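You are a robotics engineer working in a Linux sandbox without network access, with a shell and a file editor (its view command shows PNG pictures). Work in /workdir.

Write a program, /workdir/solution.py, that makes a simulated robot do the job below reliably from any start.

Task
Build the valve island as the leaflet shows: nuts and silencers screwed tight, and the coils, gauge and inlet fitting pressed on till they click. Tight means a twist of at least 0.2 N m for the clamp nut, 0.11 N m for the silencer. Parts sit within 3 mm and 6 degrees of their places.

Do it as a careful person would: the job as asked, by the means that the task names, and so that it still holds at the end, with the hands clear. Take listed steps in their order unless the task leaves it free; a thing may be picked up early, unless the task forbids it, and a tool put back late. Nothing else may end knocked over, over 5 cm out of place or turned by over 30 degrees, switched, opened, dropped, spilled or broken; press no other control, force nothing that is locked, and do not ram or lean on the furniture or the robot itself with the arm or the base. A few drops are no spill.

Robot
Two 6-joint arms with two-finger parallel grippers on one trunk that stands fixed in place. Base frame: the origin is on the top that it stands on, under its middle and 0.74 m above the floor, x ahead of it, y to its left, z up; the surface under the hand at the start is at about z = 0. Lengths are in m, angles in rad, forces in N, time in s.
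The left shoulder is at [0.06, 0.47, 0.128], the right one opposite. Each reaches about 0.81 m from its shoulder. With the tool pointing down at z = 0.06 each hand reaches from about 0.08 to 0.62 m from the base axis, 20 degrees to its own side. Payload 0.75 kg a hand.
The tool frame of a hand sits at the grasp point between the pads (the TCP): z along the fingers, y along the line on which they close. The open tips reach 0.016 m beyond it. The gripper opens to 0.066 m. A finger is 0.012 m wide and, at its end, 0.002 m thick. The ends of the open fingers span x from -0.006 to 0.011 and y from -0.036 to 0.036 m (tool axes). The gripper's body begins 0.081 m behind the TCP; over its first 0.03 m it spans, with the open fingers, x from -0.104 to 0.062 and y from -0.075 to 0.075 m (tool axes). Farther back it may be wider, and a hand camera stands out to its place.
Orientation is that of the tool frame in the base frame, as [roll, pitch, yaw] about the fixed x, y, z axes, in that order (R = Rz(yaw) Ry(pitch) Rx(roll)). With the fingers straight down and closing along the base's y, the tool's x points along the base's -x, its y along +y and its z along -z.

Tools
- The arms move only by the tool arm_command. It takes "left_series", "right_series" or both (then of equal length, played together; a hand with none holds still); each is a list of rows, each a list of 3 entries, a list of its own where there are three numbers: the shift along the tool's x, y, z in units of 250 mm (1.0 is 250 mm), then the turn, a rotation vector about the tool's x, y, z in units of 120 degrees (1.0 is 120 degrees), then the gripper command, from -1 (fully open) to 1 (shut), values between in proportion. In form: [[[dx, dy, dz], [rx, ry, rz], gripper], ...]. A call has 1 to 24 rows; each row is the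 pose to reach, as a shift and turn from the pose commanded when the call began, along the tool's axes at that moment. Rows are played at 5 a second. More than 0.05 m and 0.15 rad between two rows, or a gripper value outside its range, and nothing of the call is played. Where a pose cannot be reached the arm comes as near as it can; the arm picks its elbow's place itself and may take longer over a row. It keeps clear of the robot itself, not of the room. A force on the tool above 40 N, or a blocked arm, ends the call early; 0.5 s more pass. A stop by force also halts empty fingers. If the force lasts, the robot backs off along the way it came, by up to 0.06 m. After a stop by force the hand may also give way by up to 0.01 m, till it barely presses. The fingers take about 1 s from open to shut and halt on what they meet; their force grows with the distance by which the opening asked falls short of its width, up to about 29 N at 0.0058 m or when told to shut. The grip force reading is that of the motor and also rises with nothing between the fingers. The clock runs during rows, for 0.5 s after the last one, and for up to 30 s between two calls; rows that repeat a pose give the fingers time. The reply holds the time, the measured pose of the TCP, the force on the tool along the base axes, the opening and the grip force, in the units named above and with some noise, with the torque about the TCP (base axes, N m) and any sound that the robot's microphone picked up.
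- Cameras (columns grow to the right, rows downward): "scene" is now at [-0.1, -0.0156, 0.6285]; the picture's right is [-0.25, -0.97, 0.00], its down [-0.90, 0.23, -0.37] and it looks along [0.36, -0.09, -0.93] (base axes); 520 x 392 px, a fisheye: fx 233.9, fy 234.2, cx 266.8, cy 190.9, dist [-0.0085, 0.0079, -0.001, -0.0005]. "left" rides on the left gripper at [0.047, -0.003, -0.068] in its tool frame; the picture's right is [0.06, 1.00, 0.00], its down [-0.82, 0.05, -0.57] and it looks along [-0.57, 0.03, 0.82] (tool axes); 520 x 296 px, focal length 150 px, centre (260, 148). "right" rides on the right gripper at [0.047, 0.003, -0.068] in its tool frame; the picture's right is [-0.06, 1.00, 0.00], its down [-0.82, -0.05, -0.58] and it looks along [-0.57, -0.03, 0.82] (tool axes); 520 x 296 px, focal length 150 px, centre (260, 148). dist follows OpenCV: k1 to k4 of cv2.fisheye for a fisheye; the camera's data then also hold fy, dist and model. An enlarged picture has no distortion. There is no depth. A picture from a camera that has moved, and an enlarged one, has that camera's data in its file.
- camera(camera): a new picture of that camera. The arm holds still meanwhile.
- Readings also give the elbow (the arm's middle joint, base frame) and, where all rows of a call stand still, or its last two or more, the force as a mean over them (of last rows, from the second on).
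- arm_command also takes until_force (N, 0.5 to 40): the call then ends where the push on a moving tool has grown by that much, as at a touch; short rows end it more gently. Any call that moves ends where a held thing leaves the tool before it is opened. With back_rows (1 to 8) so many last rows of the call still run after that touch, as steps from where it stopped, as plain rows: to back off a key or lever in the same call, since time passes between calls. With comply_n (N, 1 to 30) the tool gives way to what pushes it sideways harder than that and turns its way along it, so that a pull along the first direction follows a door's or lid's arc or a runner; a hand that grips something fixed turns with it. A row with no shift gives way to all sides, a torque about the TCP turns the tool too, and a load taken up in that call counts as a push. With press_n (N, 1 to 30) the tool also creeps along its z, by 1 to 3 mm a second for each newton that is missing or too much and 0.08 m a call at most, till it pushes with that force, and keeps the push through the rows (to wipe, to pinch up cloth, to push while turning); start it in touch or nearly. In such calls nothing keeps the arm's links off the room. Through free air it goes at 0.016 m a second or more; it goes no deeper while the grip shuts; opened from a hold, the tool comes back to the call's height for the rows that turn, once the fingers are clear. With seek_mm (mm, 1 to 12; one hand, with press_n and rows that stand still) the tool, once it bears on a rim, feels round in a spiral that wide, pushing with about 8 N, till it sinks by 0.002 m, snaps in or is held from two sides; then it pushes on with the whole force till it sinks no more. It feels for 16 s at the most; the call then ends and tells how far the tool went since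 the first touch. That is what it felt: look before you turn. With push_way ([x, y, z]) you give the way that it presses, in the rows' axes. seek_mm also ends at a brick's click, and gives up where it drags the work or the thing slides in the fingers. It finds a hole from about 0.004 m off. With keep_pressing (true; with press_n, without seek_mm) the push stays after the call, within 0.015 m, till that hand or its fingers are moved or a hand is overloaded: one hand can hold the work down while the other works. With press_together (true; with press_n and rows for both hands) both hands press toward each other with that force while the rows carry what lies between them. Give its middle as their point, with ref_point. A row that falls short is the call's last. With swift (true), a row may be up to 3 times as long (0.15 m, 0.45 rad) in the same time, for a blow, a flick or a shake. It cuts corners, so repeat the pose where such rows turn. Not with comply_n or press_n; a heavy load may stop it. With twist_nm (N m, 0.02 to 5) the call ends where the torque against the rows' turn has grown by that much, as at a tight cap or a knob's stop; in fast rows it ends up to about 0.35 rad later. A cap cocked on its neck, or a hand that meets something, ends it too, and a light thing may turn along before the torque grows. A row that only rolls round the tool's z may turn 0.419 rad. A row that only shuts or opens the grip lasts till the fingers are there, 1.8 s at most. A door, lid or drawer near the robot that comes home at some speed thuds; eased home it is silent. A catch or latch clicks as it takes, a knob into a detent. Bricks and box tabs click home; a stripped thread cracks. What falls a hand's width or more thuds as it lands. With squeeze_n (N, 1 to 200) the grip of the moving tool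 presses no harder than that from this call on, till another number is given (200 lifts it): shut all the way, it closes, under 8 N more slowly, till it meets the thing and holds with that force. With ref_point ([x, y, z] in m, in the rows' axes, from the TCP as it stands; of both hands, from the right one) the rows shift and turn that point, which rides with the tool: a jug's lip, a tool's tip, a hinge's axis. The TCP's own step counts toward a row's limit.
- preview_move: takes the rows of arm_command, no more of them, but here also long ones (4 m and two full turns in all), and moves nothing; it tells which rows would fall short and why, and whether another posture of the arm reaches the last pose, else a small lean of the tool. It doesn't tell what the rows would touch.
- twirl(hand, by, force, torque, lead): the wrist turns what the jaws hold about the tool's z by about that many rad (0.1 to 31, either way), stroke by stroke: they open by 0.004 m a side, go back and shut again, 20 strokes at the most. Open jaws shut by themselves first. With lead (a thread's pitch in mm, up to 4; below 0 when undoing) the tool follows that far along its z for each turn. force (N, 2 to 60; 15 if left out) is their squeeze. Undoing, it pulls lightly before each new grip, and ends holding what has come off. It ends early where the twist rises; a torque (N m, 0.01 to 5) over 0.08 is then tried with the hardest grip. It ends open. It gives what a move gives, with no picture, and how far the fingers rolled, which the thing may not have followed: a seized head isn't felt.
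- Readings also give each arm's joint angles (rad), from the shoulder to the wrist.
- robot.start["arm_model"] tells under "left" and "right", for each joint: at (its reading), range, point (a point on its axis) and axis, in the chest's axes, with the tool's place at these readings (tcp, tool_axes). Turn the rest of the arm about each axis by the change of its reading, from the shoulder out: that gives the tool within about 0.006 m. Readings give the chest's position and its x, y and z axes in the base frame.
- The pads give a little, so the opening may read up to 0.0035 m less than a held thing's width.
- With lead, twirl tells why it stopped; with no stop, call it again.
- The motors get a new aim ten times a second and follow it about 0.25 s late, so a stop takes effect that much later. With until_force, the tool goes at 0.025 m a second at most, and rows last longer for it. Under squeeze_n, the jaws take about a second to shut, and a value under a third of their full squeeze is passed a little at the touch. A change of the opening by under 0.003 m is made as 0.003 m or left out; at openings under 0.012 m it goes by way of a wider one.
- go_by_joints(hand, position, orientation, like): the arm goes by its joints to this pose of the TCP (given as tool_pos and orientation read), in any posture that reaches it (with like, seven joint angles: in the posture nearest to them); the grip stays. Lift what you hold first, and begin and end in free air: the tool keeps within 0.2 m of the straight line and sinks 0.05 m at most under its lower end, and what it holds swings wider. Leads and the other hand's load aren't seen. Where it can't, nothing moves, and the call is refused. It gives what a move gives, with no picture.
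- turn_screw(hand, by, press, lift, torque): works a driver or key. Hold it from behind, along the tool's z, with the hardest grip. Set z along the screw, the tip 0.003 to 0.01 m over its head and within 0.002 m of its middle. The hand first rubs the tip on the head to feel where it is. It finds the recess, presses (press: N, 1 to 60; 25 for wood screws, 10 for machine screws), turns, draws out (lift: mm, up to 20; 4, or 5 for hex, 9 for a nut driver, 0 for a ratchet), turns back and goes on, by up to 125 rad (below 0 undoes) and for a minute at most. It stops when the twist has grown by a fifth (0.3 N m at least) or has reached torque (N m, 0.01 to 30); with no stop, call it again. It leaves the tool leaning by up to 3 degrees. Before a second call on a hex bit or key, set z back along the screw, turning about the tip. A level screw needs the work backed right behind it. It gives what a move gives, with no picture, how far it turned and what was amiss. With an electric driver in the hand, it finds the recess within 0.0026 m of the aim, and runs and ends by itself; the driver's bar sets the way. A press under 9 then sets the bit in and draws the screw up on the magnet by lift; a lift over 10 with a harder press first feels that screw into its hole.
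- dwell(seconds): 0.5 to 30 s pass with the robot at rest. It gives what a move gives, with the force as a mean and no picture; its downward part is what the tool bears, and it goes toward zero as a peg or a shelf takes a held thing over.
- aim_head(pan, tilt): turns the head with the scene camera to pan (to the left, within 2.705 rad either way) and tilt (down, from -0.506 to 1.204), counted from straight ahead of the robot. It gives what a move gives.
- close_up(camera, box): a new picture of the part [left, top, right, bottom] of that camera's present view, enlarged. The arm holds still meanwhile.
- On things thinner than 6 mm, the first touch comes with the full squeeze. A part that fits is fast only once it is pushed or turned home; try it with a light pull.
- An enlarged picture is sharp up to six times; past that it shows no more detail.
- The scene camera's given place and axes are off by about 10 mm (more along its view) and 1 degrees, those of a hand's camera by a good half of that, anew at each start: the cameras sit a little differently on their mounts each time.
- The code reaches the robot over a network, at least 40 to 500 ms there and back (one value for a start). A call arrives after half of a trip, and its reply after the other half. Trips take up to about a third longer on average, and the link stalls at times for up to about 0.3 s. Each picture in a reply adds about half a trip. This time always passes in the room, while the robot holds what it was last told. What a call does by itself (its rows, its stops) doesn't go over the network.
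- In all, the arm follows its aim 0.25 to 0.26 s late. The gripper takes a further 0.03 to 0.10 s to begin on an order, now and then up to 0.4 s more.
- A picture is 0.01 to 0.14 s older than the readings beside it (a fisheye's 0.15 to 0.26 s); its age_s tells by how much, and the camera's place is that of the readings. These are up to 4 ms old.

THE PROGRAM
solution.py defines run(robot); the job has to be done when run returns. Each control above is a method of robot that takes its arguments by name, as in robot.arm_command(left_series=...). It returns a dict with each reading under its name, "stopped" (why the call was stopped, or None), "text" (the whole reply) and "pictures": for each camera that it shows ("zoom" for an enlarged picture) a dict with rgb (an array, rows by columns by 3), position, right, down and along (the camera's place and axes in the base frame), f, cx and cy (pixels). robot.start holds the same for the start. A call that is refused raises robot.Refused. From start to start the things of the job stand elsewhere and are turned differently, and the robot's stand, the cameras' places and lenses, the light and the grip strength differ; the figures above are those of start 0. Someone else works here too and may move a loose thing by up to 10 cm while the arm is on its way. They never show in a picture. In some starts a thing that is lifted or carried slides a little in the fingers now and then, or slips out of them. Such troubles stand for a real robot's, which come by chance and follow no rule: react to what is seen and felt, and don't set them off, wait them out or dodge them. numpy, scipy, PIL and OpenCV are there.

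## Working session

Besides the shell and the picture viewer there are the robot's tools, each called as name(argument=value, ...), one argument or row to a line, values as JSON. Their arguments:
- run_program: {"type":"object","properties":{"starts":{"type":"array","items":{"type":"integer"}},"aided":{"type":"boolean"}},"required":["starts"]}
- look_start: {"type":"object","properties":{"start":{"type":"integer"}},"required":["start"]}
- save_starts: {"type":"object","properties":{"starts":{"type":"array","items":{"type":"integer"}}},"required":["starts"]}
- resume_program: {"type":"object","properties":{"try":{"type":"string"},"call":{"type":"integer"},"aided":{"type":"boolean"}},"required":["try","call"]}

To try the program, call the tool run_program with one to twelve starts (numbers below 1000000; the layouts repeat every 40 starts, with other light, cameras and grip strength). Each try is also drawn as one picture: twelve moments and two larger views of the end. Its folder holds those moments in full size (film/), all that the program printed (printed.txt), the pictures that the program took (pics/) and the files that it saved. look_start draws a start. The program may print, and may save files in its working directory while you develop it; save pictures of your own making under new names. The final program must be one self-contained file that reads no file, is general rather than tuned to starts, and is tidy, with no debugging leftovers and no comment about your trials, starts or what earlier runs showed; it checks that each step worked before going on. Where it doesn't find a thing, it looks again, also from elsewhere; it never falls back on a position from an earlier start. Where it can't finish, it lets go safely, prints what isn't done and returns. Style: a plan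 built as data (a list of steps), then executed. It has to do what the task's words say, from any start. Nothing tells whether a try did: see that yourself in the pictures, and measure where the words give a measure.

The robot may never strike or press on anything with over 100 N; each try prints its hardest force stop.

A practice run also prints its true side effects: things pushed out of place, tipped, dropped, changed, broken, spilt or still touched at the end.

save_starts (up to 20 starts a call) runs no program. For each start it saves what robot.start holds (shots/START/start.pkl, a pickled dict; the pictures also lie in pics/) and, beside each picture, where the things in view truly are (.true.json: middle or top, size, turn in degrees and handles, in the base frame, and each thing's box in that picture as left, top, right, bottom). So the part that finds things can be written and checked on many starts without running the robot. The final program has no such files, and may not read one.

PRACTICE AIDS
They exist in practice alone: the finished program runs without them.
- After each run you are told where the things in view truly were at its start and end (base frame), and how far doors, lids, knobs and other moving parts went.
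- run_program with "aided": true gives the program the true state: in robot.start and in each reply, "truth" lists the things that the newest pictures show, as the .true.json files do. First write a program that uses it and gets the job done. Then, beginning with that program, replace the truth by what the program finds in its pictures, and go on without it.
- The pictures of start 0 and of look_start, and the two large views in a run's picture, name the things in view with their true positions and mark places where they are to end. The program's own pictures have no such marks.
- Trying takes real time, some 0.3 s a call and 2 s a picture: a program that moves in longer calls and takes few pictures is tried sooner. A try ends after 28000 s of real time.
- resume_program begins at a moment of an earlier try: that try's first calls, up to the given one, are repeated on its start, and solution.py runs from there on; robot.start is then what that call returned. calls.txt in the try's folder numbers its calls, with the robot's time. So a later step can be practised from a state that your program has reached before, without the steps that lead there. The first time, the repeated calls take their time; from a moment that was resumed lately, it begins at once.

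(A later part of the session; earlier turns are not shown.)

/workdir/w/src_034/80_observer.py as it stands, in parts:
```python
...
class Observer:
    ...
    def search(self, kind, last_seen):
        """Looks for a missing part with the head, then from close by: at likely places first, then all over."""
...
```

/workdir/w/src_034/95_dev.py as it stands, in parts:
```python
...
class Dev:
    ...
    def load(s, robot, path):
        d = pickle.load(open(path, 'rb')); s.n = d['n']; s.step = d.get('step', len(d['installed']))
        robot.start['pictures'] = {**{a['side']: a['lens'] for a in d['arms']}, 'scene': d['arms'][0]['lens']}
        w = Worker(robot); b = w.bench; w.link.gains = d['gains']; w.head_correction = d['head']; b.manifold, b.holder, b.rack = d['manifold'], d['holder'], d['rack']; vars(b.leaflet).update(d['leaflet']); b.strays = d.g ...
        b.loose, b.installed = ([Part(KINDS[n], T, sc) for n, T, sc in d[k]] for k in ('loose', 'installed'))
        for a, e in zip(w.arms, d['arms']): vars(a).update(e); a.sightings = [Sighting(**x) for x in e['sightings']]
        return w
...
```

```bash
cd /workdir; cat src/85_worker.py
```

```text
# ---------------------------------------------------------------- handling parts

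MOST_TRIES = 14
PITCH = 1.0 * MM
STROKE_END = 2.7        # the last joint turns this far to either side when screwing


def carry_on(actions):
    """Does each action, whatever becomes of the ones before."""
    for action in actions:
        try:
            action()
        except TROUBLES as trouble:
            print(trouble)
            DEV.say("carry_on", trouble if isinstance(trouble, Setback) else "CRASH " + traceback.format_exc())  #dev


class Worker(Observer):
    """Carries out the steps of the plan."""

    def __init__(self, robot):
        super().__init__(robot)
        self.hold = self.current = self.view = None
        self.attempt, self.banned = None, []    # the (arm, tool pose) that is being tried, and those that have failed
        self.last_seen, self.lost = np.array([0.3, 0, 0]), False
        self.misses = 0     # tries in a row at taking up a part

    def install(self, step):
        """Brings a part to its seat, by way of new holds where needed; tells whether it is installed."""
        self.banned, self.current = [], self.bench.take_back(step) if step.again else None
        for _ in range(MOST_TRIES):
            self.attempt = None
            try:
                if self.hold is None:
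                    self.fetch(step)
                if self.deliver(step):
                    return True
            except TROUBLES as trouble:
                print(f"{step.part}: {trouble}")
                DEV.say("SETBACK", trouble if isinstance(trouble, Setback) else "CRASH " + traceback.format_exc())  #dev
                self.recover(step)
        return False

    def recover(self, step):
        """Lets go of a part that is fast or has slipped and looks where it is, and lifts the hands off."""
        hold, actions = self.hold, []
        if self.attempt is not None and (hold is None or hold.kept):
            self.banned.append(self.attempt)
        if hold is not None and (hold.part.fast or not hold.kept):
            actions = [self.release, functools.partial(self.review, hold.arm, hold.part, step)]
        carry_on(actions + [functools.partial(self.lift_off, arm) for arm in self.arms])

    def lift_off(self, arm):
        if self.hold is None and arm.opening < 0.005:
            arm.set_grip(0.02)
        if arm.tool[2, 3] < TRAVEL_HEIGHT and self.hold is not None and self.hold.arm is arm:
            self.draw_off(arm.over(arm.tool, 0.04))
        elif arm.tool[2, 3] < TRAVEL_HEIGHT:
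            arm.line(arm.over(arm.tool, 0.04), 0.3, free=False)

    def review(self, arm, part, step):
        """Looks at a part that has left the hand at its seat; one that has left it elsewhere counts as lost."""
        arm.set_grip(FULL_OPENING)
        away = norm(part.middle - apply(self.bench.manifold @ step.T, part.kind.centre))
        if away > step.slide * MM + 0.035 or self.sight_loose(arm, part, step) is None:
            raise self.lose(part)

    def lose(self, part):
        self.bench.loose.remove(part)
        self.last_seen, self.lost, self.attempt, self.misses = part.middle, True, None, 0
        return Setback(f"the {part.kind.name} is not where it was")

    def stand_down(self):
        """Puts a part that is still in a hand back where it was taken up, and moves the hands clear."""
        def put_back():
            if not self.hold.part.fast:
                self.travel(self.hold.arm, self.goal_for(shift(z=0.03) @ self.former_spot().T), self.hold.load)
                self.put_down(self.former_spot())

        carry_on([put_back, self.release] * (self.hold is not None) + [functools.partial(self.park, arm) for arm in self.arms])

    # -- picking up

    def fetch(self, step):
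        if self.lost or not any(part.kind is step.kind for part in self.bench.loose):
            self.lost = False
            self.search(step.kind, self.last_seen)
        rightward = self.bench.manifold[:3, 0]
        parts = sorted((p for p in self.bench.loose if p.kind is step.kind), key=lambda p: (p is not self.current, p.middle @ rightward))
        parts = [part for part in parts if part.fast] or parts
        if not parts:
            raise Setback(f"no {step.part} is to be found")
        for part in parts:
            try:
                hop = plan_hop(self.arms, self.bench, part, step, self.banned)
            except Setback:
                continue
            self.current, self.last_seen, self.misses = part, part.middle, self.misses + 1
            if self.misses <= 3 or not self.drag(part, step):
                return self.pick(part, *self.approach(part, step, hop))
            break
        else:
            if not any(self.drag(part, step) for part in parts):
                for part in parts:
                    self.doubt(part)
        raise Setback(f"no hand could take the {step.part} where it lay")

    def doubt(self, part):
        """Forgets a part unless a close look finds it again."""
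        self.bench.loose.remove(part)
        self.inspect(part.middle * (1, 1, 0))
        if not any(p.kind is part.kind and norm(p.middle - part.middle) < 0.03 for p in self.bench.loose):
            self.bench.refuted.append((part.kind, part.middle))

    def drag(self, part, step):
        """Drags a part into the open; tells whether there was a way to try that."""
        on_bench = not part.fast and part.kind.lowest(part.T) < 0.025
        choice = plan_drag(self.arms, self.bench, part, self.banned) if on_bench else None
        if choice is None:
            return False
        (arm, T, opening, way), middle, self.misses = choice, part.middle, 0
        self.attempt, self.current, arm.grip = (arm, T), part, FULL_OPENING
        self.travel(arm, arm.over(T, LOOK_HEIGHT))
        seen = self.sight_loose(arm, part, step)
        if seen is None:
            raise self.lose(part)
        goal = shift(*(apply(seen, part.kind.centre) - middle)) @ T
        if norm(part.middle - middle) > 0.01:
            self.attempt = None
        elif arm.may_descend(shift(*(3 * MM * arm.outward(goal)[0])) @ goal, LOOK_HEIGHT, opening):
            if opening > DRAG_OPENING:
                opening = Surroundings(self.bench, part).widest(shift(*(part.middle - middle)) @ T, opening, (5, 3, 0))
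            arm.set_grip(opening)
            arm.line(arm.over(goal, 0.022), 0.3, hold=1)
            arm.settle(arm.over(goal, 0.022), FINGERTIPS, across=MM, along=3 * MM, yaw=3 * DEG, tries=2)
            arm.line(goal, 0.15, hold=1, free=False)
            start = arm.tool
            if (self.pull if opening > DRAG_OPENING else self.wipe)(arm, way):
                part.T, self.attempt = shift(*(arm.tool - start)[:2, 3]) @ part.T, None
            DEV.say("dragged", (arm.tool - start)[:3, 3] / MM, arm.force, arm.opening / MM, self.attempt is None)  #dev
            arm.line(arm.over(arm.tool, 0.04), 0.3, free=False)
        return True

    @staticmethod
    def pull(arm, way):
        """Shuts the fingers, moves them along the bench and opens them; tells whether they held something."""
        arm.set_grip(0.0)
        arm.line(shift(*(way + EZ * 2 * MM)) @ arm.tool, 0.15, hold=1, free=False)
        held = arm.opening > 4 * MM
        arm.set_grip(arm.opening + 0.012)
        return held

    @staticmethod
    def wipe(arm, way):
        """Presses the fingertips on what is under them and moves them along the bench; tells whether they stayed on it."""
        height, aims = arm.tool[2, 3], [shift(*(way * share)) @ arm.aim for share in np.linspace(-0.5, 1.15, 24).clip(0)]
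        arm.play(aims, press_n=8, push_way=arm.downward)
        return arm.tool[2, 3] > height - 0.009

    def approach(self, part, step, hop):
        """Brings a hand over the part and looks; returns the plan and the tool pose for the grasp."""
        for look in range(4):
            arm, T = self.attempt = hop.arm, part.T @ hop.grasp
            arm.grip = FULL_OPENING
            self.travel(arm, arm.over(T, LOOK_HEIGHT))
            seen = self.sight_loose(arm, part, step)
            if seen is None:
                raise self.lose(part)
            hop = plan_hop(self.arms, self.bench, part, step, self.banned, hop)
            distance, angle = gap(arm.over(seen @ hop.grasp, LOOK_HEIGHT), arm.tool)
            if hop.arm is arm and distance < 0.03 and angle < 25 * DEG:
                self.attempt = arm, part.T @ hop.grasp
                return hop, seen @ hop.grasp
            self.banned += [self.attempt] * (look > 0)
        raise Setback(f"no steady view of the {part.kind.name}")

    def pick(self, part, hop, T):
        arm, name = hop.arm, part.kind.name
        arm.grip = Surroundings(self.bench, part).widest(part.T @ hop.grasp, hop.width, (9, 7, 5, 4, 3))
        high, low = arm.over(T, 0.045), arm.over(T, 0.022)
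        arm.run(arm.straight(arm.tool, high) + arm.straight(high, low)[1:], 0.4, hold=1)
        arm.settle(low, across=0.8 * MM, along=3 * MM, yaw=1.5 * DEG, tries=1)
        arm.line(T, 0.2, hold=1)
        DEV.say("at grasp", DEV.mmdeg(inv(T) @ arm.tool), arm.force)  #dev
        if not -1.5 * MM < (arm.tool - T)[2, 3] < 1.2 * MM and arm.force[2] < 12:
            arm.line(T, 0.1, hold=1)
            DEV.say("at grasp", DEV.mmdeg(inv(T) @ arm.tool), arm.force)  #dev
        if (arm.tool - T)[2, 3] > 4.5 * MM:
            raise Setback(f"the fingers did not get down beside the {name}")
        held = inv(arm.tool) @ T @ inv(hop.grasp)
        arm.set_grip(0.0)
        DEV.say("gripped", arm.opening / MM, hop.width / MM, self.link.readings[arm.side + "_gripper_force"])  #dev
        if not -4.5 * MM < arm.opening - hop.width < 3.5 * MM:
            arm.set_grip(max(arm.opening, hop.width) + 0.008)
            raise Setback(f"the fingers did not close on the {name}")
        held[1, 3] = inv(hop.grasp)[1, 3]
        self.bench.loose.remove(part)
        self.hold = Hold(arm, part, held, hop.width, hop.spot, arm.tool)
        self.attempt, self.misses = None, 0

    # -- bringing

    def deliver(self, step):
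        """Takes the held part to its seat or to a place for a new hold; tells whether it is installed."""
        hold, spot = self.hold, self.hold.spot
        if spot is not None and spot.final and (hold.part.fast or self.stands_in(spot, step) and self.may_turn(spot, step)):
            seat = self.turn_in_place(spot, step)
        else:
            spot = self.carry(step)
            seat = self.insert(spot, step) if spot.slide else self.put_down(spot)
        if spot.final:
            getattr(self, step.finish)(spot, step, seat)
            self.confirm(hold.arm, hold.part, step)
        else:
            self.release()
            hold.part.T = hold.part.T if spot.slide else spot.T
        return spot.final

    def goal_for(self, T):
        """The tool pose that gives the held part this pose."""
        return T @ inv(self.hold.T)

    def check_hold(self):
        if not self.hold.kept:
            raise Setback(f"the {self.hold.part.kind.name} has slipped out of the fingers")

    def carry(self, step):
        """Brings the held part over its spot; where it has shifted in the fingers, over one that suits the new hold."""
        hold, arm = self.hold, self.hold.arm
        for _ in range(3):
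            spot, before, hold.spot = hold.spot or self.next_spot(step), hold.T, None
            self.attempt = arm, self.goal_for(spot.T)
            self.travel(arm, self.goal_for(shift(z=spot.slide + 0.02) @ spot.T), hold.load)
            self.check_hold()
            self.view = self.look_at_load(spot)
            distance, angle = gap(self.goal_for(spot.T), spot.T @ inv(before))
            slant = np.arccos(np.clip(-hold.T[2, 2], -1, 1))
            if distance < 6 * MM and angle < 8 * DEG and slant < MOST_SLANT[step.finish if spot.final else None]:
                break
        return spot

    def next_spot(self, step):
        """Where to take the held part; back to where it came from if nothing can be done with this hold."""
        hold = self.hold
        try:
            return plan_hop(self.arms, self.bench, hold.part, step, self.banned, hold=hold).spot
        except Setback:
            self.banned.append((hold.arm, hold.origin))
            return self.former_spot()

    def former_spot(self):
        hold, kind = self.hold, self.hold.part.kind
        T = hold.origin @ hold.T
        return Spot(shift(z=max(kind.lowest(hold.part.T) - kind.lowest(T), 0)) @ T)

    def look_at_load(self, spot):
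        hold = self.hold
        view = hold.arm.look(np.vstack([apply(hold.pose, hold.part.kind.corners), ball(spot.T[:3, 3] + EZ * spot.slide, 0.045)]))
        self.sight_held(hold.arm, view, hold, borne=self.height_over(spot.T) < spot.slide + 3 * MM)
        return view

    def seat_in(self, view, spot, step):
        """The spot as this picture has it; a part whose turn does not matter keeps the turn that it has."""
        hold = self.hold
        manifold = self.sight_island(hold.arm, view, spot.T[:3, 3], moved_solids(hold.part.kind.shape.solid, hold.pose))
        seat = manifold @ inv(self.bench.manifold) @ spot.T
        if step.finish == "screw" or not spot.final:
            seat[:3, :3] = swing(hold.pose[:3, 2], seat[:3, 2]) @ hold.pose[:3, :3]
        DEV.say("off", DEV.mmdeg(inv(seat) @ hold.pose))  #dev
        return seat

    def hover(self, seat, height):
        hold, T = self.hold, self.goal_for(shift(z=height) @ seat)
        if abs((hold.arm.tool - T)[2, 3]) > 3 * MM:
            hold.arm.line(T, 0.15, hold=4)
        n = DEV.n  #dev
        yaw = min(0.6 * MM / hold.part.kind.radius, 1.5 * DEG)
        hold.arm.settle(T, hold.T[:3, 3], across=0.65 * MM, along=3 * MM, yaw=yaw, tries=4)
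        DEV.say("settled", DEV.n - n, DEV.mmdeg(inv(seat) @ hold.pose))  #dev
        self.check_hold()

    def lower(self, seat, height, stride=2.5 * MM):
        """Lowers the held part by steps toward a height over its seat, until it is borne; returns its height."""
        hold, arm = self.hold, self.hold.arm
        start, way = shift(*(seat - hold.pose)[:2, 3]) @ arm.tool, max(self.height_over(seat) - height, 0)
        for depth in np.linspace(0, way, int(np.ceil(way / stride)) + 1)[1:]:
            stopped = arm.line(shift(z=-depth) @ start, 0.08, hold=1, free=False)["stopped"]
            lag = (arm.tool - start)[2, 3] + depth
            DEV.say("lowered", lag / MM, DEV.mmdeg(inv(seat) @ hold.pose), arm.force)  #dev
            self.check_hold()
            if stopped or lag > 3.5 * MM or lag > 1.5 * MM and arm.force[2] > 5:
                break
        return self.height_over(seat)

    def height_over(self, seat):
        return (self.hold.pose - seat)[2, 3]

    def ends_over(self, seat):
        holes = np.array(self.hold.part.kind.eyelets)
        return (apply(self.hold.pose, holes) - apply(seat, holes))[:, 2]

    def push(self, arm, force):
        """Pushes straight down until the force has grown by so much; the push ends with the call."""
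< truncated lines 306-313 >
...LLS[-1] / 2) @ spot.T), 0.15, hold=1, free=False)
        self.lower(spot.T, -6 * MM)
        return spot.T

    def insert(self, spot, step):
        """Sets the held part into its port or onto its pins as far as it slides; returns its seat."""
        hold, view = self.hold, self.view
        for attempt in range(3):
            self.hover(self.seat_in(view, spot, step), spot.slide + 6.5 * MM)
            seat = self.seat_in(self.look_at_load(spot), spot, step)
            self.hover(seat, spot.slide + 4 * MM)
            if step.kind.eyelets:
                found = self.sway_on(spot, step, seat)
            else:
                found = self.feel_in(spot, step, seat, gently=step.kind.slim and attempt < 2)
            if found is not None:
                return found
            self.draw_off(self.goal_for(shift(z=spot.slide + 0.018) @ seat))
            before, view = hold.T, self.look_at_load(spot)
            if before[:3, 2] @ hold.T[:3, 2] < np.cos(12 * DEG):
                break
        raise Setback(f"the {step.part} does not go in")

    def draw_off(self, T):
        """Lifts the held part off its spot; one that jams on the way is left there."""
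        hold = self.hold
        hold.arm.line(T, 0.15, hold=2, free=False)
        self.check_hold()
        if (T - hold.arm.tool)[2, 3] > 6 * MM and hold.arm.force[2] < -10:
            hold.arm.line(shift(z=-6 * MM) @ hold.arm.tool, 0.15, hold=1, free=False)
            self.release()
            raise Setback(f"the {hold.part.kind.name} has jammed")

    def feel_in(self, spot, step, seat, gently):
        """Lowers the part and, if it is borne too early, feels round for the way in; returns its seat if it is in."""
        hold, arm = self.hold, self.hold.arm
        if self.enters(spot, step, seat, 1.1 * MM):
            return seat
        if gently:
            self.spiral(spot, seat)
        else:
            arm.play([arm.aim] * 2, press_n=8, seek_mm=4, push_way=arm.downward)
        self.push(arm, 1)
        felt = shift(*(hold.pose - seat)[:2, 3]) @ seat
        DEV.say("FELT", DEV.mmdeg(inv(seat) @ hold.pose))  #dev
        return felt if gap(felt, seat)[0] < 4.5 * MM and self.enters(spot, step, felt, 1.8 * MM) else None

    def spiral(self, spot, seat):
        """Leads the part round its port in widening circles, with a light push, until it sinks."""
        arm, turns = self.hold.arm, np.arange(21) * 0.9
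        arm.resume()
        middle = shift(*(seat - self.hold.pose)[:2, 3]) @ arm.read
        for radii, force in (((0.3, 1.2), 2), ((1.2, 2.0), 2), ((2.0, 2.8), 2), ((1.8, 0.4), 4)):
            middle[2, 3], radii = arm.read[2, 3], np.linspace(*radii, len(turns)) * MM
            aims = [shift(r * np.cos(turn), r * np.sin(turn)) @ middle for r, turn in zip(radii, turns)]
            arm.play(aims + [middle] * 3, press_n=force, push_way=arm.downward)
            DEV.say("spiral", DEV.mmdeg(inv(seat) @ self.hold.pose), arm.force)  #dev
            if self.height_over(seat) < spot.slide - 2.2 * MM:
                break

    def sway_on(self, spot, step, seat):
        """Brings a long part a little way down over both studs; returns its seat if it got there.

        The part tips in the fingers where one end is borne, so each end that is not yet on sways until it drops.
        """
        hold, holes = self.hold, np.array(step.kind.eyelets)
        for sway in (1.2 * MM, 1.8 * MM, 2.6 * MM, 3.5 * MM):
            high, goals = self.ends_over(seat) > spot.slide - 3 * MM, []
            top = np.clip(self.ends_over(seat) + 1.5 * MM * high, spot.slide - 6.5 * MM, spot.slide + 2.5 * MM)
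            for k, share in enumerate(np.r_[np.linspace(0, 0.55, 16), 0.7, 0.85, 1]):
                swayed = sway * (share < 1) * np.array([np.sin(k * 2.4) * high.all(), np.cos(k * 2.4), 0])
                rise = top + (spot.slide - 6.5 * MM - top) * share
                ends = apply(seat, holes + np.outer(high, swayed)) + np.outer(rise, EZ)
                R = swing(seat[:3, 0], unit(ends[1] - ends[0])) @ seat[:3, :3]
                goals.append(self.goal_for(pose(R, ends.mean(0) - R @ step.kind.centre)))
            hold.arm.run(list(hold.arm.solve(np.array(goals))), 0.1, hold=1, free=False)
            self.lower(seat, spot.slide - 6.5 * MM)
            DEV.say("swayed", high, DEV.mmdeg(inv(seat) @ hold.pose), hold.arm.force)  #dev
            self.look_at_load(spot)
            DEV.say("ends", (self.ends_over(seat) - spot.slide) / MM, DEV.mmdeg(inv(seat) @ hold.pose), DEV.true("bar", seat[:3, 3]))  #dev
            if self.ends_over(seat).max() < spot.slide - 3 * MM:
                return seat
        return None

    def enters(self, spot, step, seat, slack):
        """Lowers the part and tells whether it goes in: by its depth or, where a thread stops it early, by a look."""
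        if self.lower(seat, spot.slide - 8 * MM) < spot.slide - 4.5 * MM and not (step.thread and step.in_port):
            return True
        return step.thread > 0 and norm(self.seen_offset(spot, step, seat)[:2]) < slack

    def seen_offset(self, spot, step, seat):
        """How far from its seat a new picture shows the held part."""
        view = self.look_at_load(spot)
        with contextlib.suppress(Setback):
            seat = self.seat_in(view, spot, step)
        return (self.hold.pose - seat)[:3, 3]

    def stands_in(self, spot, step):
        """Whether the held part was taken up from its own port, stud or pins."""
        offset = inv(spot.T) @ self.hold.part.T
        round_part = step.kind.turns > 4
        return (norm(offset[:2, 3]) < 3.5 * MM and offset[2, 2] > np.cos(8 * DEG)
                and offset[2, 3] < spot.slide + (3 if round_part else -4) * MM and (round_part or offset[0, 0] > np.cos(10 * DEG)))

    def may_turn(self, spot, step):
        """Whether the hand has room to give its turn to a part that is in its place."""
        hold, around = self.hold, Surroundings(self.bench)
        start, end = hold.arm.joints, hold.arm.solve(self.goal_for(spot.T))
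        poses = [shift(z=spot.slide / 2) @ hold.arm.tool_at(q) for q in np.linspace(start, end, 12)]
        return step.finish != "press" or all(min(around.finger_room(T, hold.width), around.palm_room(T)) > MM for T in poses)

    def turn_in_place(self, spot, step):
        """Gives its turn to a part that is in its place already; returns its seat."""
        hold = self.hold
        hold.spot, seat = None, hold.arm.drift @ spot.T
        seat[:2, 3] = hold.pose[:2, 3]
        if step.finish == "press":
            self.look_at_load(spot)
            self.square_up(seat)
        return seat

    def square_up(self, seat, most=2 * np.pi):
        """Turns the held part, where it stands, to agree with its seat."""
        arm = self.hold.arm
        q = arm.solve(self.goal_for(pose(seat[:3, :3], self.hold.pose[:3, 3])))
        if np.abs(q - arm.joints).max() < most:
            arm.run([q], 0.7, hold=1, free=False)

    # -- making fast

    def bed(self, spot, step, seat):
        """Lowers the held part until it is borne; returns how high over its seat a look then shows it."""
        self.lower(seat, 3 * MM, 6 * MM)
        self.lower(seat, -6 * MM)
        offset = self.seen_offset(spot, step, seat)
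        if step.kind.eyelets:       # once it is on both studs it stays there: it would jam if it were lifted
            if self.ends_over(seat).max() < spot.slide - 2 * MM or self.sway_on(spot, step, seat) is not None:
                return self.height_over(seat)
        elif norm(offset[:2]) < 3.5 * MM and offset[2] < spot.slide - 2 * MM:
            return offset[2]
        raise Setback(f"the {step.part} does not go down to its seat")

    def lay(self, spot, step, seat):
        """Lets go of the part at its seat; a long one that sticks on the way slides down by its own weight."""
        height = self.bed(spot, step, seat)
        for force in (8, 14):
            if height > 3 * MM and not step.kind.eyelets:
                self.push(self.hold.arm, force)
                height = self.seen_offset(spot, step, seat)[2]
        self.release()

    def press(self, spot, step, seat):
        """Presses the part home in the grip and, unless it has clicked and stays so, with the fingertips on its top."""
        hold, arm, link = self.hold, self.hold.arm, self.link
        link.clicked = False
        self.bed(spot, step, seat)
        seat = step.kind.nearest(seat, hold.pose)
        if step.kind.turns > 4 and abs(rotvec(inv(seat) @ hold.pose)[2]) > 3 * DEG:
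            self.square_up(seat, most=0.7)
        hold.part.fast = True
        self.push_till_click(arm, (20, 27))
        link.clicked = link.clicked or self.is_fast()
        self.release()
        if not link.clicked:
            top = apply(hold.part.T, 2 * step.kind.centre)
            arm.set_grip(hold.width / 2)
            arm.line(shift(*(top + EZ * 5 * MM - apply(arm.tool, FINGERTIPS))) @ arm.tool, 0.3, hold=2)
            self.push_till_click(arm, (20, 27, 33))
            arm.line(shift(z=0.04) @ arm.tool, 0.3, free=False)
        if not link.clicked:
            raise Setback(f"the {step.part} did not click")

    def push_till_click(self, arm, forces):
        for force in forces:
            if not self.link.clicked:
                self.push(arm, force)

    def is_fast(self):
        """Tries the held part with a light pull."""
        arm = self.hold.arm
        aim, height = arm.aim, arm.tool[2, 3]
        arm.line(shift(z=0.0065) @ arm.tool, 0.2, hold=1, free=False)
        fast = arm.tool[2, 3] - height < 3 * MM and arm.force[2] < -8 and self.hold.kept
        DEV.say("pulled", (arm.tool[2, 3] - height) / MM, arm.force)  #dev
        arm.play([aim] * 2)
        return fast

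    def roll(self, by, sink=0.0, rest=0, **options):
        """Turns the hand about the axis of the held part while it sinks by so much."""
        arm, axis = self.hold.arm, shift(*self.hold.T[:2, 3])
        count = int(abs(by) * np.clip(norm(axis[:3, 3]) / (0.9 * MM), 1 / 0.4, 1 / 0.14)) + 1     # only a pure roll may be fast
        aims = [arm.aim @ axis @ spin(by * k / count) @ shift(z=sink * k / count) @ inv(axis) for k in range(1, count + 1)]
        return arm.play(aims + aims[-1:] * rest, **options)

    def screw(self, spot, step, seat):
        """Turns the part stroke by stroke, with the hand following the thread down, until it is tight."""
        hold, arm, part = self.hold, self.hold.arm, self.hold.part
        axis, margin = apply(hold.pose, EZ * inv(hold.T)[2, 3]), 0.13
        lowest = seat[2, 3] + spot.slide * step.in_port + FINGERTIPS[2] + 6 * MM
        if axis[2] < lowest - 2 * MM:       # the part has slid up between the fingers
            axis[2] = lowest
            self.regrip(axis, firmly=False)
        for _ in range(20):
            start = arm.joints[5]
            by = min(STROKE_END - start, 2 * np.pi * step.turns - part.turned)
            stopped = self.roll(by, PITCH * by / (2 * np.pi), twist_nm=step.torque)["stopped"]
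            part.turned += arm.joints[5] - start
            axis[2] = max(axis[2] - PITCH * (arm.joints[5] - start) / (2 * np.pi), lowest)
            self.log("turned", part.turned, seat)  #dev
            self.check_hold()
            if not part.fast and (by > 1.5 or stopped):
                if not self.is_fast():
                    raise Setback(f"the thread of the {step.part} has not caught")
                part.fast = True
            if part.turned > 2 * np.pi * (step.turns - 0.1) or stopped and self.tighten(step.torque + margin, seat):
                return self.release()
            margin = max(margin - 0.015 * bool(stopped), 0.07)
            self.regrip(axis, firmly=bool(stopped))
            self.log("back", part.turned, seat)  #dev
        raise Setback(f"the {step.part} does not get tight")

    def regrip(self, axis, firmly):
        """Opens, turns back and takes hold at a point of the part's axis; for a firm twist, with the middle of the pads."""
        hold, arm = self.hold, self.hold.arm
        arm.set_grip(hold.width + 0.012)
        hold.T[:2, 3] = 0
        if axis[2] - arm.tool[2, 3] > 1.5 * MM:
            arm.line(pose(arm.tool[:3, :3], axis), 0.2, hold=1)
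        else:
            arm.play([shift(*(0.7 * (axis - arm.tool[:3, 3]))) @ arm.aim])
        self.roll((-1.5 if firmly else -STROKE_END) - arm.joints[5])
        if firmly:
            hold.T[0, 3] = PAD_MIDDLE
            arm.settle(shift(*(axis - apply(arm.tool, EX * PAD_MIDDLE))) @ arm.tool, across=0.8 * MM, along=1.5 * MM, yaw=1, tries=2)
        arm.set_grip(0.0)
        self.check_hold()

    def log(self, tag, turned, seat):  #dev
        arm = self.hold.arm; r = self.link.readings  #dev
        DEV.say(tag, turned, (arm.tool - seat)[:3, 3] / MM, "j6", arm.joints[5], "lag", (arm.joints_of(arm.aim) - arm.joints)[5] * 1e3, "tq", float(np.dot(r[arm.side + "_wrist_torque"], arm.read[:3, 2])), r[arm.side + "_ft_force"], arm.opening / MM)  #dev

    def tighten(self, torque, seat):
        """Turns on in small steps; tells whether the twist reaches a torque before the stroke ends or the fingers slide."""
        hold, arm, twists = self.hold, self.hold.arm, [0.0] * 3
        start = hold.pose
        while len(twists) < 33 and arm.joints[5] < 2.95 and norm((hold.pose - start)[:2, 3]) < 2.5 * MM:
            self.roll(0.035, rest=1)
            twists.append(arm.twist)
            self.log("tighten", 0, seat)  #dev
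            if np.mean(twists[-3:]) > torque:
                return True
            if len(twists) > 8 and max(twists[-6:]) < 0.1:
                break
        return False

    def release(self):
        """Lets go and lifts the hand off."""
        hold, arm = self.hold, self.hold.arm
        hold.part.T, self.hold = hold.pose, None
        opening = Surroundings(self.bench).widest(arm.tool, hold.width, (6, 4, 3, 2))
        self.bench.loose.append(hold.part)
        arm.set_grip(opening)
        arm.line(shift(z=0.055) @ arm.tool, 0.3, free=False)

    def confirm(self, arm, part, step):
        """Looks whether the part sits at its place, and books it as installed if so."""
        kind, seat = part.kind, self.bench.manifold @ step.T
        self.review(arm, part, step)
        offset = inv(seat) @ kind.nearest(part.T, seat)
        DEV.say("RESULT", step.part, DEV.mmdeg(shift(*-kind.centre) @ offset @ shift(*kind.centre)), DEV.true(part.kind.name, part.middle))  #dev
        error = apply(offset, kind.centre) - kind.centre - EZ * max(step.thread * MM - step.turns * PITCH, 0)
        angle = np.arccos(min(offset[2, 2], 1)) if step.thread else norm(rotvec(offset))
        if norm(error[:2]) > (3 if step.finish == "lay" else 6) * MM or abs(error[2]) > 3.2 * MM or angle > 5 * DEG:
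            raise Setback(f"the {step.part} does not sit at its place")
        self.bench.loose.remove(part)
        self.bench.installed.append(Part(kind, step.T))
```

```bash
cd /workdir; sed -n 303,316p src/85_worker.py; cat src/60_arm.py; cat src/90_run.py
```

```text
    def push(self, arm, force):
        """Pushes straight down until the force has grown by so much; the push ends with the call."""
        down = arm.aim[:3, :3] @ arm.tool[:3, :3].T @ -EZ
        depths = np.linspace(0, 0.012 + 0.003 * force, 20)[1:]
        if not arm.play([shift(*(down * depth)) @ arm.aim for depth in depths], until_force=force)["stopped"]:
            arm.play([shift(*(-down * depths[-1] * share)) @ arm.aim for share in (0.25, 0.5, 0.75, 1)])
        DEV.say("pushed", force, self.link.readings[arm.side + "_ft_force"], arm.tool[:3, 3] / MM)  #dev

    def put_down(self, spot):
        self.hold.arm.line(self.goal_for(shift(z=FALLS[-1] / 2) @ spot.T), 0.15, hold=1, free=False)
        self.lower(spot.T, -6 * MM)
        return spot.T


# ---------------------------------------------------------------- the robot

FULL_OPENING = 0.066
STICTION = np.array([3.0, 13.0, 6.5, 3.5, 4.0, 3.5]) * 1e-3      # how far a joint trails its aim, rad
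LEAD_SHARE = np.array([0.85, 0.9, 0.8, 0.85, 0.3, 0.8])
ERROR_SPREAD = np.r_[[0.05] * 6, [0.015] * 3, [0.005] * 3, [0.012] * 3]  # joint offsets, sag, camera mount


class Setback(Exception):
    """A move or a check went wrong; the step can be tried again."""


TROUBLES = (Setback, ValueError, ArithmeticError, cv2.error)    # the last three come of pictures that make no sense


class Link:
    """The robot's controls and its latest readings."""

    def __init__(self, robot):
        self.robot = robot
        self.readings = dict(robot.start)
        self.clicked = False    # the last push fit that was heard clicked home, and did not pop out
        self.gains = {name: colour_gains(picture["rgb"]) for name, picture in robot.start["pictures"].items()}

    def call(self, control, **arguments):
        try:
            reply = getattr(self.robot, control)(**arguments)
        except self.robot.Refused as refusal:
            raise Setback(f"{control} was refused: {refusal}") from refusal
        self.readings.update(reply)
        for sound in re.findall("snap|click|pop", str(reply.get("heard"))):
            self.clicked = sound != "pop"
        DEV.call(control, arguments, reply)  #dev
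        return reply

    def picture(self, camera, box=None):
        if box is None:
            return self.call("camera", camera=camera)["pictures"][camera]
        return self.call("close_up", camera=camera, box=[float(v) for v in box])["pictures"]["zoom"]


@dataclass
class Sighting:
    """A known thing as a hand's camera saw it, kept to learn the arm's errors from."""
    joints: np.ndarray      # None for the hand's own fingers
    seen: np.ndarray        # the thing's pose in the camera's frame
    pivot: np.ndarray
    weight: np.ndarray


class Arm:
    """One arm with its hand and camera. Poses that go in and out are true ones, not the motors' readings."""

    def __init__(self, link, side):
        self.link, self.side, self.shoulder = link, side, SHOULDERS[side]
        self.errors = np.zeros(len(ERROR_SPREAD))
        self.sightings = []
        self.grip = FULL_OPENING
        self.aim = self.read = self.reading()
        self.slack = np.zeros(6)
        self.drift = np.eye(4)      # how far off its camera last saw the manifold
        self.lens = link.robot.start["pictures"][side]
        self.mounts = [inv(self.read) @ camera_pose(self.lens)]
        self.stated_mount = self.mounts[0]
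        self.fresh = False

    def reading(self):
        r = self.link.readings
        return pose(Rotation.from_euler("xyz", r[self.side + "_orientation"]).as_matrix(), r[self.side + "_tool_pos"])

    @property
    def opening(self):
        return self.link.readings[self.side + "_opening"]

    @property
    def force(self):
        return np.array(self.link.readings[self.side + "_ft_force"])

    @property
    def twist(self):
        """The torque with which the hand turns what it holds clockwise."""
        return -float(np.dot(self.link.readings[self.side + "_wrist_torque"], self.read[:3, 2]))

    @property
    def downward(self):
        """Straight down, in the tool's axes."""
        return (self.tool[:3, :3].T @ -EZ).tolist()

    @property
    def joints(self):
        return self.joints_of(self.read)

    def joints_of(self, T):
        wrist = T[:3, 3] - HAND * T[:3, 2] - self.shoulder
        excess = max(0.0, norm(wrist) - (UPPER + FORE - 1e-5))
        return inverse(self.shoulder, shift(*(-excess * unit(wrist))) @ T)

    def deviation(self, q, errors=None):
        """By how much the joints truly stand off their readings."""
        e = self.errors if errors is None else errors
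        pitch = q[..., 1] + q[..., 2] - np.pi / 2
        result = e[:6] + 0 * q
        result[..., 1] += e[6] * (np.sin(q[..., 1] + ELBOW_SET) - 0.6)
        result[..., 3] += e[7] * np.sin(q[..., 3]) * np.sin(q[..., 4])
        result[..., 4] += e[8] * np.cos(pitch + q[..., 4])
        return result

    def tool_at(self, q, errors=None):
        return forward(self.shoulder, q + self.deviation(q, errors))

    @property
    def tool(self):
        return self.tool_at(self.joints)

    def mount(self, errors=None):
        return self.stated_mount @ twist((self.errors if errors is None else errors)[9:])

    def solve(self, T):
        """The joint readings at which the tool truly has this pose, or these poses."""
        q = inverse(self.shoulder, T)
        return q - self.deviation(q - self.errors[:6])

    def effort(self, T):
        """How awkward it is to hold these poses; infinite where the arm cannot."""
        q = self.solve(T)
        room = np.minimum(q - JOINT_LOW, JOINT_HIGH - q)
        bend = q[..., 2] + min(self.errors[2], 0)
        fine = (room > 0.07).all(-1) & (bend > 0.5) & (q[..., 4] > 0.35) & (np.abs(q[..., 0]) < 2.3) & (np.abs(q[..., 3]) < 1.5)
        return np.where(fine, 2 * ramp(bend, 1.0, 0.4) + ramp(room.min(-1), 0.3, 0) + 0.1 * np.abs(q[..., 5]), np.inf)

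    # -- moving

    def rows(self, aims, opening):
        grip = float(np.clip(1 - 2 * opening / FULL_OPENING, -1, 1))
        steps = [untwist(inv(self.aim) @ T) for T in aims]
        return {self.side + "_series": [[(s[:3] / 0.25).tolist(), (s[3:] / (120 * DEG)).tolist(), grip] for s in steps]}

    def play(self, aims, **options):
        """Sends poses as the motors count them; returns the last reply."""
        for first in range(0, len(aims), 24):
            batch = aims[first:first + 24]
            reply = self.link.call("arm_command", **self.rows(batch, self.grip), **options)
            self.aim, self.read, self.fresh = batch[-1], self.reading(), True
            if reply["stopped"] or "press_n" in options or "out of reach" in reply["text"]:
                self.resume()
                break
        return reply

    def outward(self, T):
        """The level direction from the shoulder to a pose, and the distance."""
        way = (T[:3, 3] - self.shoulder) * (1, 1, 0)
        return unit(way), norm(way)

    def over(self, T, height):
        """A pose on the way down to another; close to the arm's own foot that way slants in from outside."""
        way, radius = self.outward(T)
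        return shift(*(EZ * height + way * 0.6 * max(height - 0.022, 0) * ramp(radius, 0.17, 0.14))) @ T

    def may_descend(self, T, height, opening):
        """Asks the robot whether its own body lets the hand come down from a height to a pose."""
        stops = self.solve(np.array([self.over(T, z) for z in (height + 0.02, height, 0.022, -2 * MM)]))
        if np.isnan(stops).any():
            return False
        stops = [*np.linspace(self.joints, stops[0], 6)[1:], *(stops[1:] + np.sign(np.diff(stops, axis=0)) * STICTION)]
        text = self.link.call("preview_move", **self.rows([forward(self.shoulder, q) for q in stops], opening))["text"]
        short = re.search(r"short: rows? ([^(]*)", text)
        return not short or max(map(int, re.findall(r"\d+", short[1])), default=0) <= len(stops) - 3

    def resume(self):
        """Takes up the pose in which a stop or one of the robot's own routines has left the arm."""
        self.aim = self.read = self.reading()
        self.slack = np.zeros(6)

    def between(self, stops, pace):
        """Rows that lead through joint angles at a share of the top speed, and slow down at the end."""
        aims, start = [], self.joints_of(self.aim)
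        for end in stops:
            probes = [forward(self.shoulder, start + (end - start) * t) for t in np.linspace(0, 1, 5)]
            longest = np.max([gap(a, b) for a, b in zip(probes, probes[1:])], 0) * 4
            count = int(max(longest[0] / 0.046, longest[1] / 0.138, np.abs(end - start).max() / 0.16) / pace) + 1
            shares = np.arange(1, count + 1) / count
            if end is stops[-1] and longest[0] / count > 5 * MM:
                shares = np.r_[shares[:-1], 1 - 0.4 / count, 1 - 0.12 / count, 1]
            aims += [forward(self.shoulder, start + (end - start) * t) for t in shares]
            start = end
        return aims

    def run(self, stops, pace=1.0, hold=0, free=True, **options):
        """Goes through joint readings, with the aim led by as much as the joints will trail."""
        led, before, lead = [], self.joints, self.slack
        for q in stops:
            change, before = q - before, q
            lead = np.where(np.abs(change) > 4e-4, np.sign(change) * STICTION * LEAD_SHARE, lead)
            led.append(q + lead)
        aims = self.between(led, pace)
        reply = self.play(aims + aims[-1:] * hold, **options)
        if reply["stopped"] and free:
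            raise Setback(f"the {self.side} arm was stopped: {reply['stopped']}")
        if free:
            far = (np.abs(change) > 3 * STICTION) & (np.arange(6) != 4) & (self.aim is aims[-1])
            lag = np.clip(self.joints_of(self.aim) - self.joints, -STICTION, STICTION)
            self.slack = np.where(far, np.sign(change) * STICTION, lag)
            self.aim = forward(self.shoulder, self.joints + self.slack)
        return reply

    def straight(self, start, end):
        """Joint readings along a straight line of the tool; the first step is short, to take up the slack."""
        distance, angle = gap(start, end)
        count = int(max(distance / 0.035, angle / 0.3)) + 1
        shares = np.arange(1, count + 1) / count
        turn = rotvec(start[:3, :3].T @ end[:3, :3])
        stops = [self.solve(pose(start[:3, :3] @ rot(turn * t), start[:3, 3] + (end - start)[:3, 3] * t))
                 for t in (np.r_[1.5 * MM / distance, shares] if distance > 4 * MM else shares)]
        if np.isnan(stops).any():
            raise Setback(f"the {self.side} arm cannot reach there")
        return stops

    def line(self, T, pace=0.5, **options):
        reply = self.run(self.straight(self.tool, T), pace, **options)
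        if "robot's body" in reply["text"] and not reply["stopped"]:
            aside = shift(*(4 * MM * self.outward(T)[0]))
            reply = self.run(self.straight(aside @ self.tool, aside @ T), pace, **options)
        return reply

    def settle(self, T, point=(0, 0, 0), across=0.4 * MM, along=1.0 * MM, yaw=0.5 * DEG, tries=5):
        """Brings a point that rides with the tool to where it is at pose T; the light joints do the fine work."""
        for attempt in range(tries + 1):
            q, tool = self.joints, self.tool
            lever = tool[:3, :3] @ point
            error = np.r_[apply(T, point) - apply(tool, point), rotvec(T[:3, :3] @ tool[:3, :3].T)]
            coarse = abs(error[2]) > along or norm(error[3:5]) > 1.0 * DEG
            if attempt == tries or not coarse and norm(error[:2]) < across and abs(error[5]) < yaw:
                return error
            J = forward(self.shoulder, q + self.deviation(q), True)[1]
            J[:3] += np.cross(J[3:].T, lever).T
            weights = 1 / np.array([0.1 * MM, 0.1 * MM, 0.3 * MM if coarse else 1.0, 0.5 * DEG, 0.5 * DEG, 0.1 * DEG])
            used = np.array([True, coarse, coarse, True, True, True])
            step = np.zeros(6)
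            step[used] = np.linalg.lstsq(J[:, used] * weights[:, None], error * weights, rcond=None)[0]
            self.run([q + step], pace=0.1, hold=3)

    def set_grip(self, opening, rows=1):
        self.grip = min(opening, FULL_OPENING)
        return self.play([self.aim] * rows)

    # -- seeing

    def look(self, around=None):
        """A picture with the camera's true pose; enlarged to the given points, if any."""
        box = None
        if around is not None:
            wide = View.of(self.lens, np.ones(3), self.tool @ self.mount())
            uv = np.clip(wide.project(around), 0, wide.size)
            size = np.clip((np.ptp(uv, axis=0) / wide.size).max() * 1.1, 0.17, 1) * wide.size
            corner = np.clip((uv.min(0) + uv.max(0) - size) / 2, 0, wide.size - size)
            box = (*corner, *(corner + size))
        picture = self.link.picture(self.side, box)
        if self.fresh and len(self.mounts) < 30:
            self.mounts.append(inv(self.read) @ camera_pose(picture))
            self.stated_mount = self.mounts[0] @ twist(np.median([untwist(inv(self.mounts[0]) @ M) for M in self.mounts], 0))
        self.read, self.fresh = camera_pose(picture) @ inv(self.stated_mount), False
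        return View.of(picture, self.link.gains[self.side], self.tool @ self.mount())

    def pieces(self):
        """The hand and the links as convex pieces."""
        _, _, elbow, wrist = forward(self.shoulder, self.joints, True)
        return ([apply(self.tool, corners) for corners in hand_pieces(self.opening)]
                + [np.vstack([ball(end, 0.04), ball(elbow, 0.04)]) for end in (self.shoulder, wrist)])

    def fingers(self, view):
        """The fingers as pieces that hide things in one of this hand's pictures."""
        return moved_solids(finger_solids(self.opening), view.T @ inv(self.mount()))

    def note(self, view, fit, pivot, of_fingers=False):
        """Keeps a good fit of the manifold or of the fingers for the next calibration."""
        floor = np.array([0.25 * MM] * 3 + [0.1 * DEG] * 3) * (1 if of_fingers else 1.6)
        spread = np.linalg.inv(fit.information + np.diag(1 / LOOSE ** 2)) + np.diag(floor ** 2)
        weight = np.linalg.cholesky(np.linalg.inv(spread)).T
        self.sightings.append(Sighting(None if of_fingers else self.joints, inv(view.T) @ fit.T, pivot, weight))

    def misfits(self, errors, manifold):
        result, mount = [errors / ERROR_SPREAD], self.mount(errors)
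        for s in self.sightings:
            known = np.eye(4) if s.joints is None else manifold
            T = (np.eye(4) if s.joints is None else self.tool_at(s.joints, errors)) @ mount @ s.seen
            turn = cv2.Rodrigues(T[:3, :3] @ known[:3, :3].T)[0].ravel()
            result.append(s.weight @ np.r_[apply(T, s.pivot) - apply(known, s.pivot), turn])
        return np.concatenate(result)

    def study_fingers(self, view):
        """Learns from the fingertips in a picture how the camera truly sits on the hand."""
        view, shape, tips = view.at(self.mount()), finger_edges(self.opening), EZ * 0.012
        shape.skin = table_of(np.array(mirrored([[0.004, self.opening / 2 + 0.004, 0]]))[:, 0], unit(EX - EZ), 1, BLACK)
        fit = locate([view], shape, tips, [shift(*(view.eye - tips) * k) for k in (-0.1, -0.05, 0, 0.05, 0.1)],
                     0.014, 1.2 * MM, [0.01] * 3 + [0.8 * DEG] * 3, finest=0.8, level=unit(view.eye - tips))
        DEV.show("fingers", view, shape, fit)  #dev
        if fit.edges > 0.55:
            self.note(view, fit, tips, of_fingers=True)


def calibrate(arms, manifold):
    """Fits the arms' errors and the manifold's place to all sightings; returns the manifold's pose."""
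    n = len(ERROR_SPREAD)

    def placed(x):
        return pose(rot(EZ * x[-1]) @ manifold[:3, :3], manifold[:3, 3] + x[-4:-1])

    def misfits(x):
        level = (manifold[2, 3] + x[-2] - MANIFOLD_TOP * MM) / (0.5 * MM)
        return np.concatenate([arm.misfits(x[k * n:k * n + n], placed(x)) for k, arm in enumerate(arms)]
                              + [[level], x[-4:] / (0.015, 0.015, 1, 0.02)])

    start = np.concatenate([arm.errors for arm in arms] + [np.zeros(4)])
    x = least_squares(misfits, start, x_scale=0.01, loss="soft_l1", f_scale=2, max_nfev=15).x
    for k, arm in enumerate(arms):
        arm.errors = x[k * n:k * n + n]
    DEV.say("calibrated", *[np.r_[a.errors[:9] / DEG, a.errors[9:12] / MM, a.errors[12:] / DEG] for a in arms], DEV.mmdeg(placed(x)), "rms", misfits(x).std())  #dev
    return placed(x)



# ---------------------------------------------------------------- the job

def run(robot):
    worker, to_do = Worker(robot), list(PLAN)
    try:
        worker.prepare()
        DEV.save(worker)  #dev
        while to_do and worker.install(to_do[0]):
            to_do.pop(0)
    except TROUBLES as trouble:
        print(trouble)
    worker.stand_down()
    print("not done: " + ", ".join(step.part for step in to_do) if to_do else "the valve island is built")
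```

```bash
cd /workdir; ls runs | awk -F_ '{print $1}' | uniq -c | tail -12; ls runs | grep -E '^03[0-4]' | tr '\n' ' '; grep -h "pushed" runs/034*/log.txt 2>/dev/null | head -5; ls runs/034* -d | head -1 | xargs ls
```

```text
     12 026
      3 027
      1 028
     12 029
      6 030
      4 031
      6 032
      4 033
     12 034
     10 035
      6 036
      1 999
030_start21 030_start24 030_start25 030_start27 030_start28 030_start30 031_start21 031_start27 031_start64 031_start65 032_start18 032_start27 032_start35 032_start37 032_start39 032_start67 033_start35 033_start37 033_start67 033_start75 034_start32 034_start33 034_start35 034_start36 034_start37 034_start38 034_start39 034_start56 034_start58 034_start65 034_start67 034_start68 [1888 1271s] pushed 1 [1.9, -3.1, 0.5] [ 298.6  -124.01   58.91]
[1916 1334s] pushed 1 [-0.2, 1.0, 0.5] [ 317.12 -169.03   57.48]
[2076 1605s] pushed 1 [-0.2, 0.2, -0.6] [286.56 -57.14 108.73]
[2137 1729s] pushed 1 [-1.3, -2.1, -1.9] [ 283.22 -240.38  110.28]
[2244 1925s] pushed 1 [-0.5, -0.4, 1.2] [313.91 -88.55  96.81]
calls.pkl
calls.txt
dbg
film
film.png
log.txt
pics
printed.txt
raw.pkl
solution.py
st
```

```bash
cd /workdir; grep -h "pushed 2[07]\|pushed 33" runs/034*/log.txt | python3 -c "
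import sys,re,numpy as np
R=[]
for l in sys.stdin:
    m=re.search(r'pushed (\d+) \[(.*?)\] \[(.*?)\]',l)
    f=eval('['+m[2]+']'); p=np.array(m[3].split(),float)
    R.append((int(m[1]),f[2],p[0],p[1],p[2]))
R=np.array(R); print(len(R)); 
for r in R[np.argsort(-R[:,1])][:12]: print(r)
print(np.percentile(R[:,2],[0,10,50,90,100]),np.percentile(R[:,3],[0,10,50,90,100]))
"; grep -h -i "force" runs/034_start3[2356]/calls.txt | head -3; head -c 1500 runs/034_start32/calls.txt
```

```text
100
[  27.      7.7   280.91 -239.51   48.27]
[  27.      6.1   278.42 -286.05   57.56]
[  20.      5.5   237.49 -183.09   69.81]
[  20.      5.5   287.14 -235.69   49.54]
[  20.      5.3   230.75 -134.82   48.38]
[  20.      5.1   231.91 -182.81   47.9 ]
[  20.      5.1   287.42 -242.14   71.19]
[  27.      4.4   231.83 -183.07   47.92]
[  20.      4.2   277.49 -282.28   70.51]
[  20.      4.1   280.9  -239.49   48.38]
[  27.      4.    287.06 -235.73   49.47]
[  27.      3.9   230.64 -135.12   48.35]
[230.37  233.989 278.735 317.335 323.79 ] [-291.05  -239.492  -76.505   92.383  185.65 ]
1 3.9 s arm_command
2 6.1 s arm_command
3 7.5 s aim_head
4 7.8 s camera
5 8.1 s close_up
6 8.5 s close_up
7 9.0 s close_up
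8 9.3 s close_up
9 9.7 s close_up
10 10.1 s close_up
11 10.4 s close_up
12 10.8 s close_up
13 20.5 s arm_command
14 20.8 s camera
15 25.6 s arm_command
16 25.9 s camera
17 32.5 s arm_command
18 32.7 s camera
19 37.2 s arm_command
20 37.5 s camera
21 43.8 s arm_command
22 44.1 s camera
23 49.9 s arm_command
24 50.3 s camera
25 57.4 s arm_command
26 59.6 s arm_command
27 63.5 s arm_command
28 63.8 s camera
29 69.2 s arm_command
30 69.5 s camera
31 76.0 s arm_command
32 76.2 s camera
33 81.3 s arm_command
34 81.6 s camera
35 88.1 s arm_command
36 88.3 s camera
37 94.3 s arm_command
38 94.5 s camera
39 100.3 s arm_command
40 118.6 s arm_command
41 120.3 s arm_command
42 122.1 s arm_command
43 123.9 s arm_command
44 125.6 s arm_command
45 125.9 s close_up
46 126.5 s camera
47 130.2 s arm_command
48 131.9 s arm_command
49 134.1 s arm_command
50 135.2 s arm_command
51 141.0 s arm_command
52 144.9 s arm_command
53 145.2 s close_up
54 145.8 s camera
55 148.7 s arm_command
56 150.4 s arm_command
57 150.7 s close_up
58 151.2 s camera
59 153.0 s arm_command
60 154.4 s arm_command
61 155.5 s arm_command
62 156.9 s arm_command
63 157.1 s close_up
64 157.8 s camera
65 159.1 s arm_command
66 161.7 s arm_command
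67 167.1 s arm_command
68 172.2 s arm_command
69 174.0 s arm_command
70 174.2 s close_up
71 174.6 s camera
72 177.2 s arm_command
73 178.8 s arm_command
74 181.0 
```

```bash
cd /workdir; cat src/95_dev.py | head -40; python3 - <<'E'
import pickle,glob,re,numpy as np
for d in sorted(glob.glob('/workdir/runs/034*'))[:1]:
    raw=[]
    with open(d+'/raw.pkl','rb') as f:
        try:
            while True: raw.append(pickle.load(f))
        except EOFError: pass
    print(len(raw), type(raw[0]))
    k=0
    for r in raw:
        s=str(r)
        if 'until_force' in s and k<3 and "'until_force': 20" in s:
            k+=1; print(re.sub(r"'(left|right)_series': \[.*?\]\]\,","",s)[-1500:]); print()
E
```

```text
import re, pickle, time, os, sys, traceback
from PIL import Image
np.set_printoptions(precision=2, suppress=True, linewidth=200)
class Dev:
    def __init__(s): s.n = 0; s.clock = 0; s.ims = []; s.t0 = time.time(); s.truth = []; s.calls = []; s.f = None; s.echo = False; s.c0 = time.process_time()
    def call(s, control, arguments, reply):
        s.n += 1; s.clock = reply.get('clock', s.clock)
        if reply.get('truth'): s.truth = reply['truth']
        r = dict(reply); r['pictures'] = {k: {a: b for a, b in p.items() if a != 'rgb'} for k, p in (reply.get('pictures') or {}).items()}
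        with open('calls.pkl', 'ab') as f: pickle.dump((control, arguments, r), f)
        keys = ('clock', 'left_', 'right_', 'chest', 'head')
        extra = [l for l in reply['text'].split('\n') if l.strip() and not l.startswith(keys) and 'joints allow' not in l and 'stops so far' not in l]
        if control not in ('camera', 'close_up', 'preview_move') and (extra or reply.get('stopped')): s.say('   >', control, {k: v for k, v in arguments.items() if 'series' not in k and k != 'push_way'}, re.sub('; the commanded pose[^|]*', '', ' | '.join(extra))[:300])
    def say(s, *a):
        a = [f'[{s.n} {s.clock:.0f}s]'] + [round(float(x), 2) if isinstance(x, (float, np.floating)) else x for x in a]
        if s.echo: print(*a)
        else:
            with open('log.txt', 'a') as f: print(*a, file=f)
    def true(s, name, near):
        c = [t for t in (s.truth.get('things', []) if isinstance(s.truth, dict) else s.truth) if name in t['name'] and norm(np.subtract(t['centre'], near)) < .05]
        if not c: return ''
        t = min(c, key=lambda t: norm(np.subtract(t['centre'], near))); return 'TRUE %s y%d t%d' % (np.round(np.multiply(t['centre'], 1e3)).astype(int), t['yaw'], t['tilt'])
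    def mmdeg(s, T): x = untwist(T); return np.r_[x[:3] * 1e3, x[3:] / DEG]
    def raw(s, tag, views, fit, blockers, **extra):
        V = [(cv2.imencode('.jpg', np.nan_to_num(v.rgb).clip(0, 255).astype(np.uint8), [cv2.IMWRITE_JPEG_QUALITY, 96])[1], v.f, v.centre, v.T, v.up) for v in views]
        with open('raw.pkl', 'ab') as f: pickle.dump(dict(n=s.n, tag=tag, views=V, T=fit.T, score=fit.score, edges=fit.edges, blockers=blockers.astype(np.float32), **extra), f)
    def show(s, tag, view, shape, fit, blockers=NO_SOLIDS):
        im = np.nan_to_num(view.rgb).clip(0, 255).astype(np.uint8).copy()
        edges, _ = visible(shape, fit.T, view, blockers); used, uv, n, off, st = match_edges(view, fit.T, edges, 2)
        for p, o, k in zip(view.project(apply(fit.T, used[:, :3])), off, st):
            cv2.circle(im, tuple(np.round(p * 16).astype(int).tolist()), 8, (0, 255, 0) if k > .3 and abs(o) < 1.3 else (255, 0, 0), -1, cv2.LINE_AA, 4)
        cv2.putText(im, f'{s.n} {tag} {fit.score:.2f} e{fit.edges:.2f}', (2, 14), 0, .5, (255, 255, 0))
        os.makedirs('dbg', exist_ok=True); Image.fromarray(im).save(f'dbg/{s.n:04d}_{len(s.ims):03d}_{tag.replace(" ", "_")}.jpg', quality=88); s.ims.append(tag)
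    def snap(s, tag, view):
        im = np.nan_to_num(view.rgb).clip(0, 255).astype(np.uint8).copy(); cv2.putText(im, f'{s.n} {tag}', (2, 14), 0, .5, (255, 255, 0))
        os.makedirs('dbg', exist_ok=True); Image.fromarray(im).save(f'dbg/{s.n:04d}_{len(s.ims):03d}_{tag.replace(" ", "_")}.jpg', quality=88); s.ims.append(tag)
    def keep(s, name, obj): pickle.dump(obj, open(name + '.pkl', 'wb'))
    def state(s, w):
231 <class 'dict'>
```

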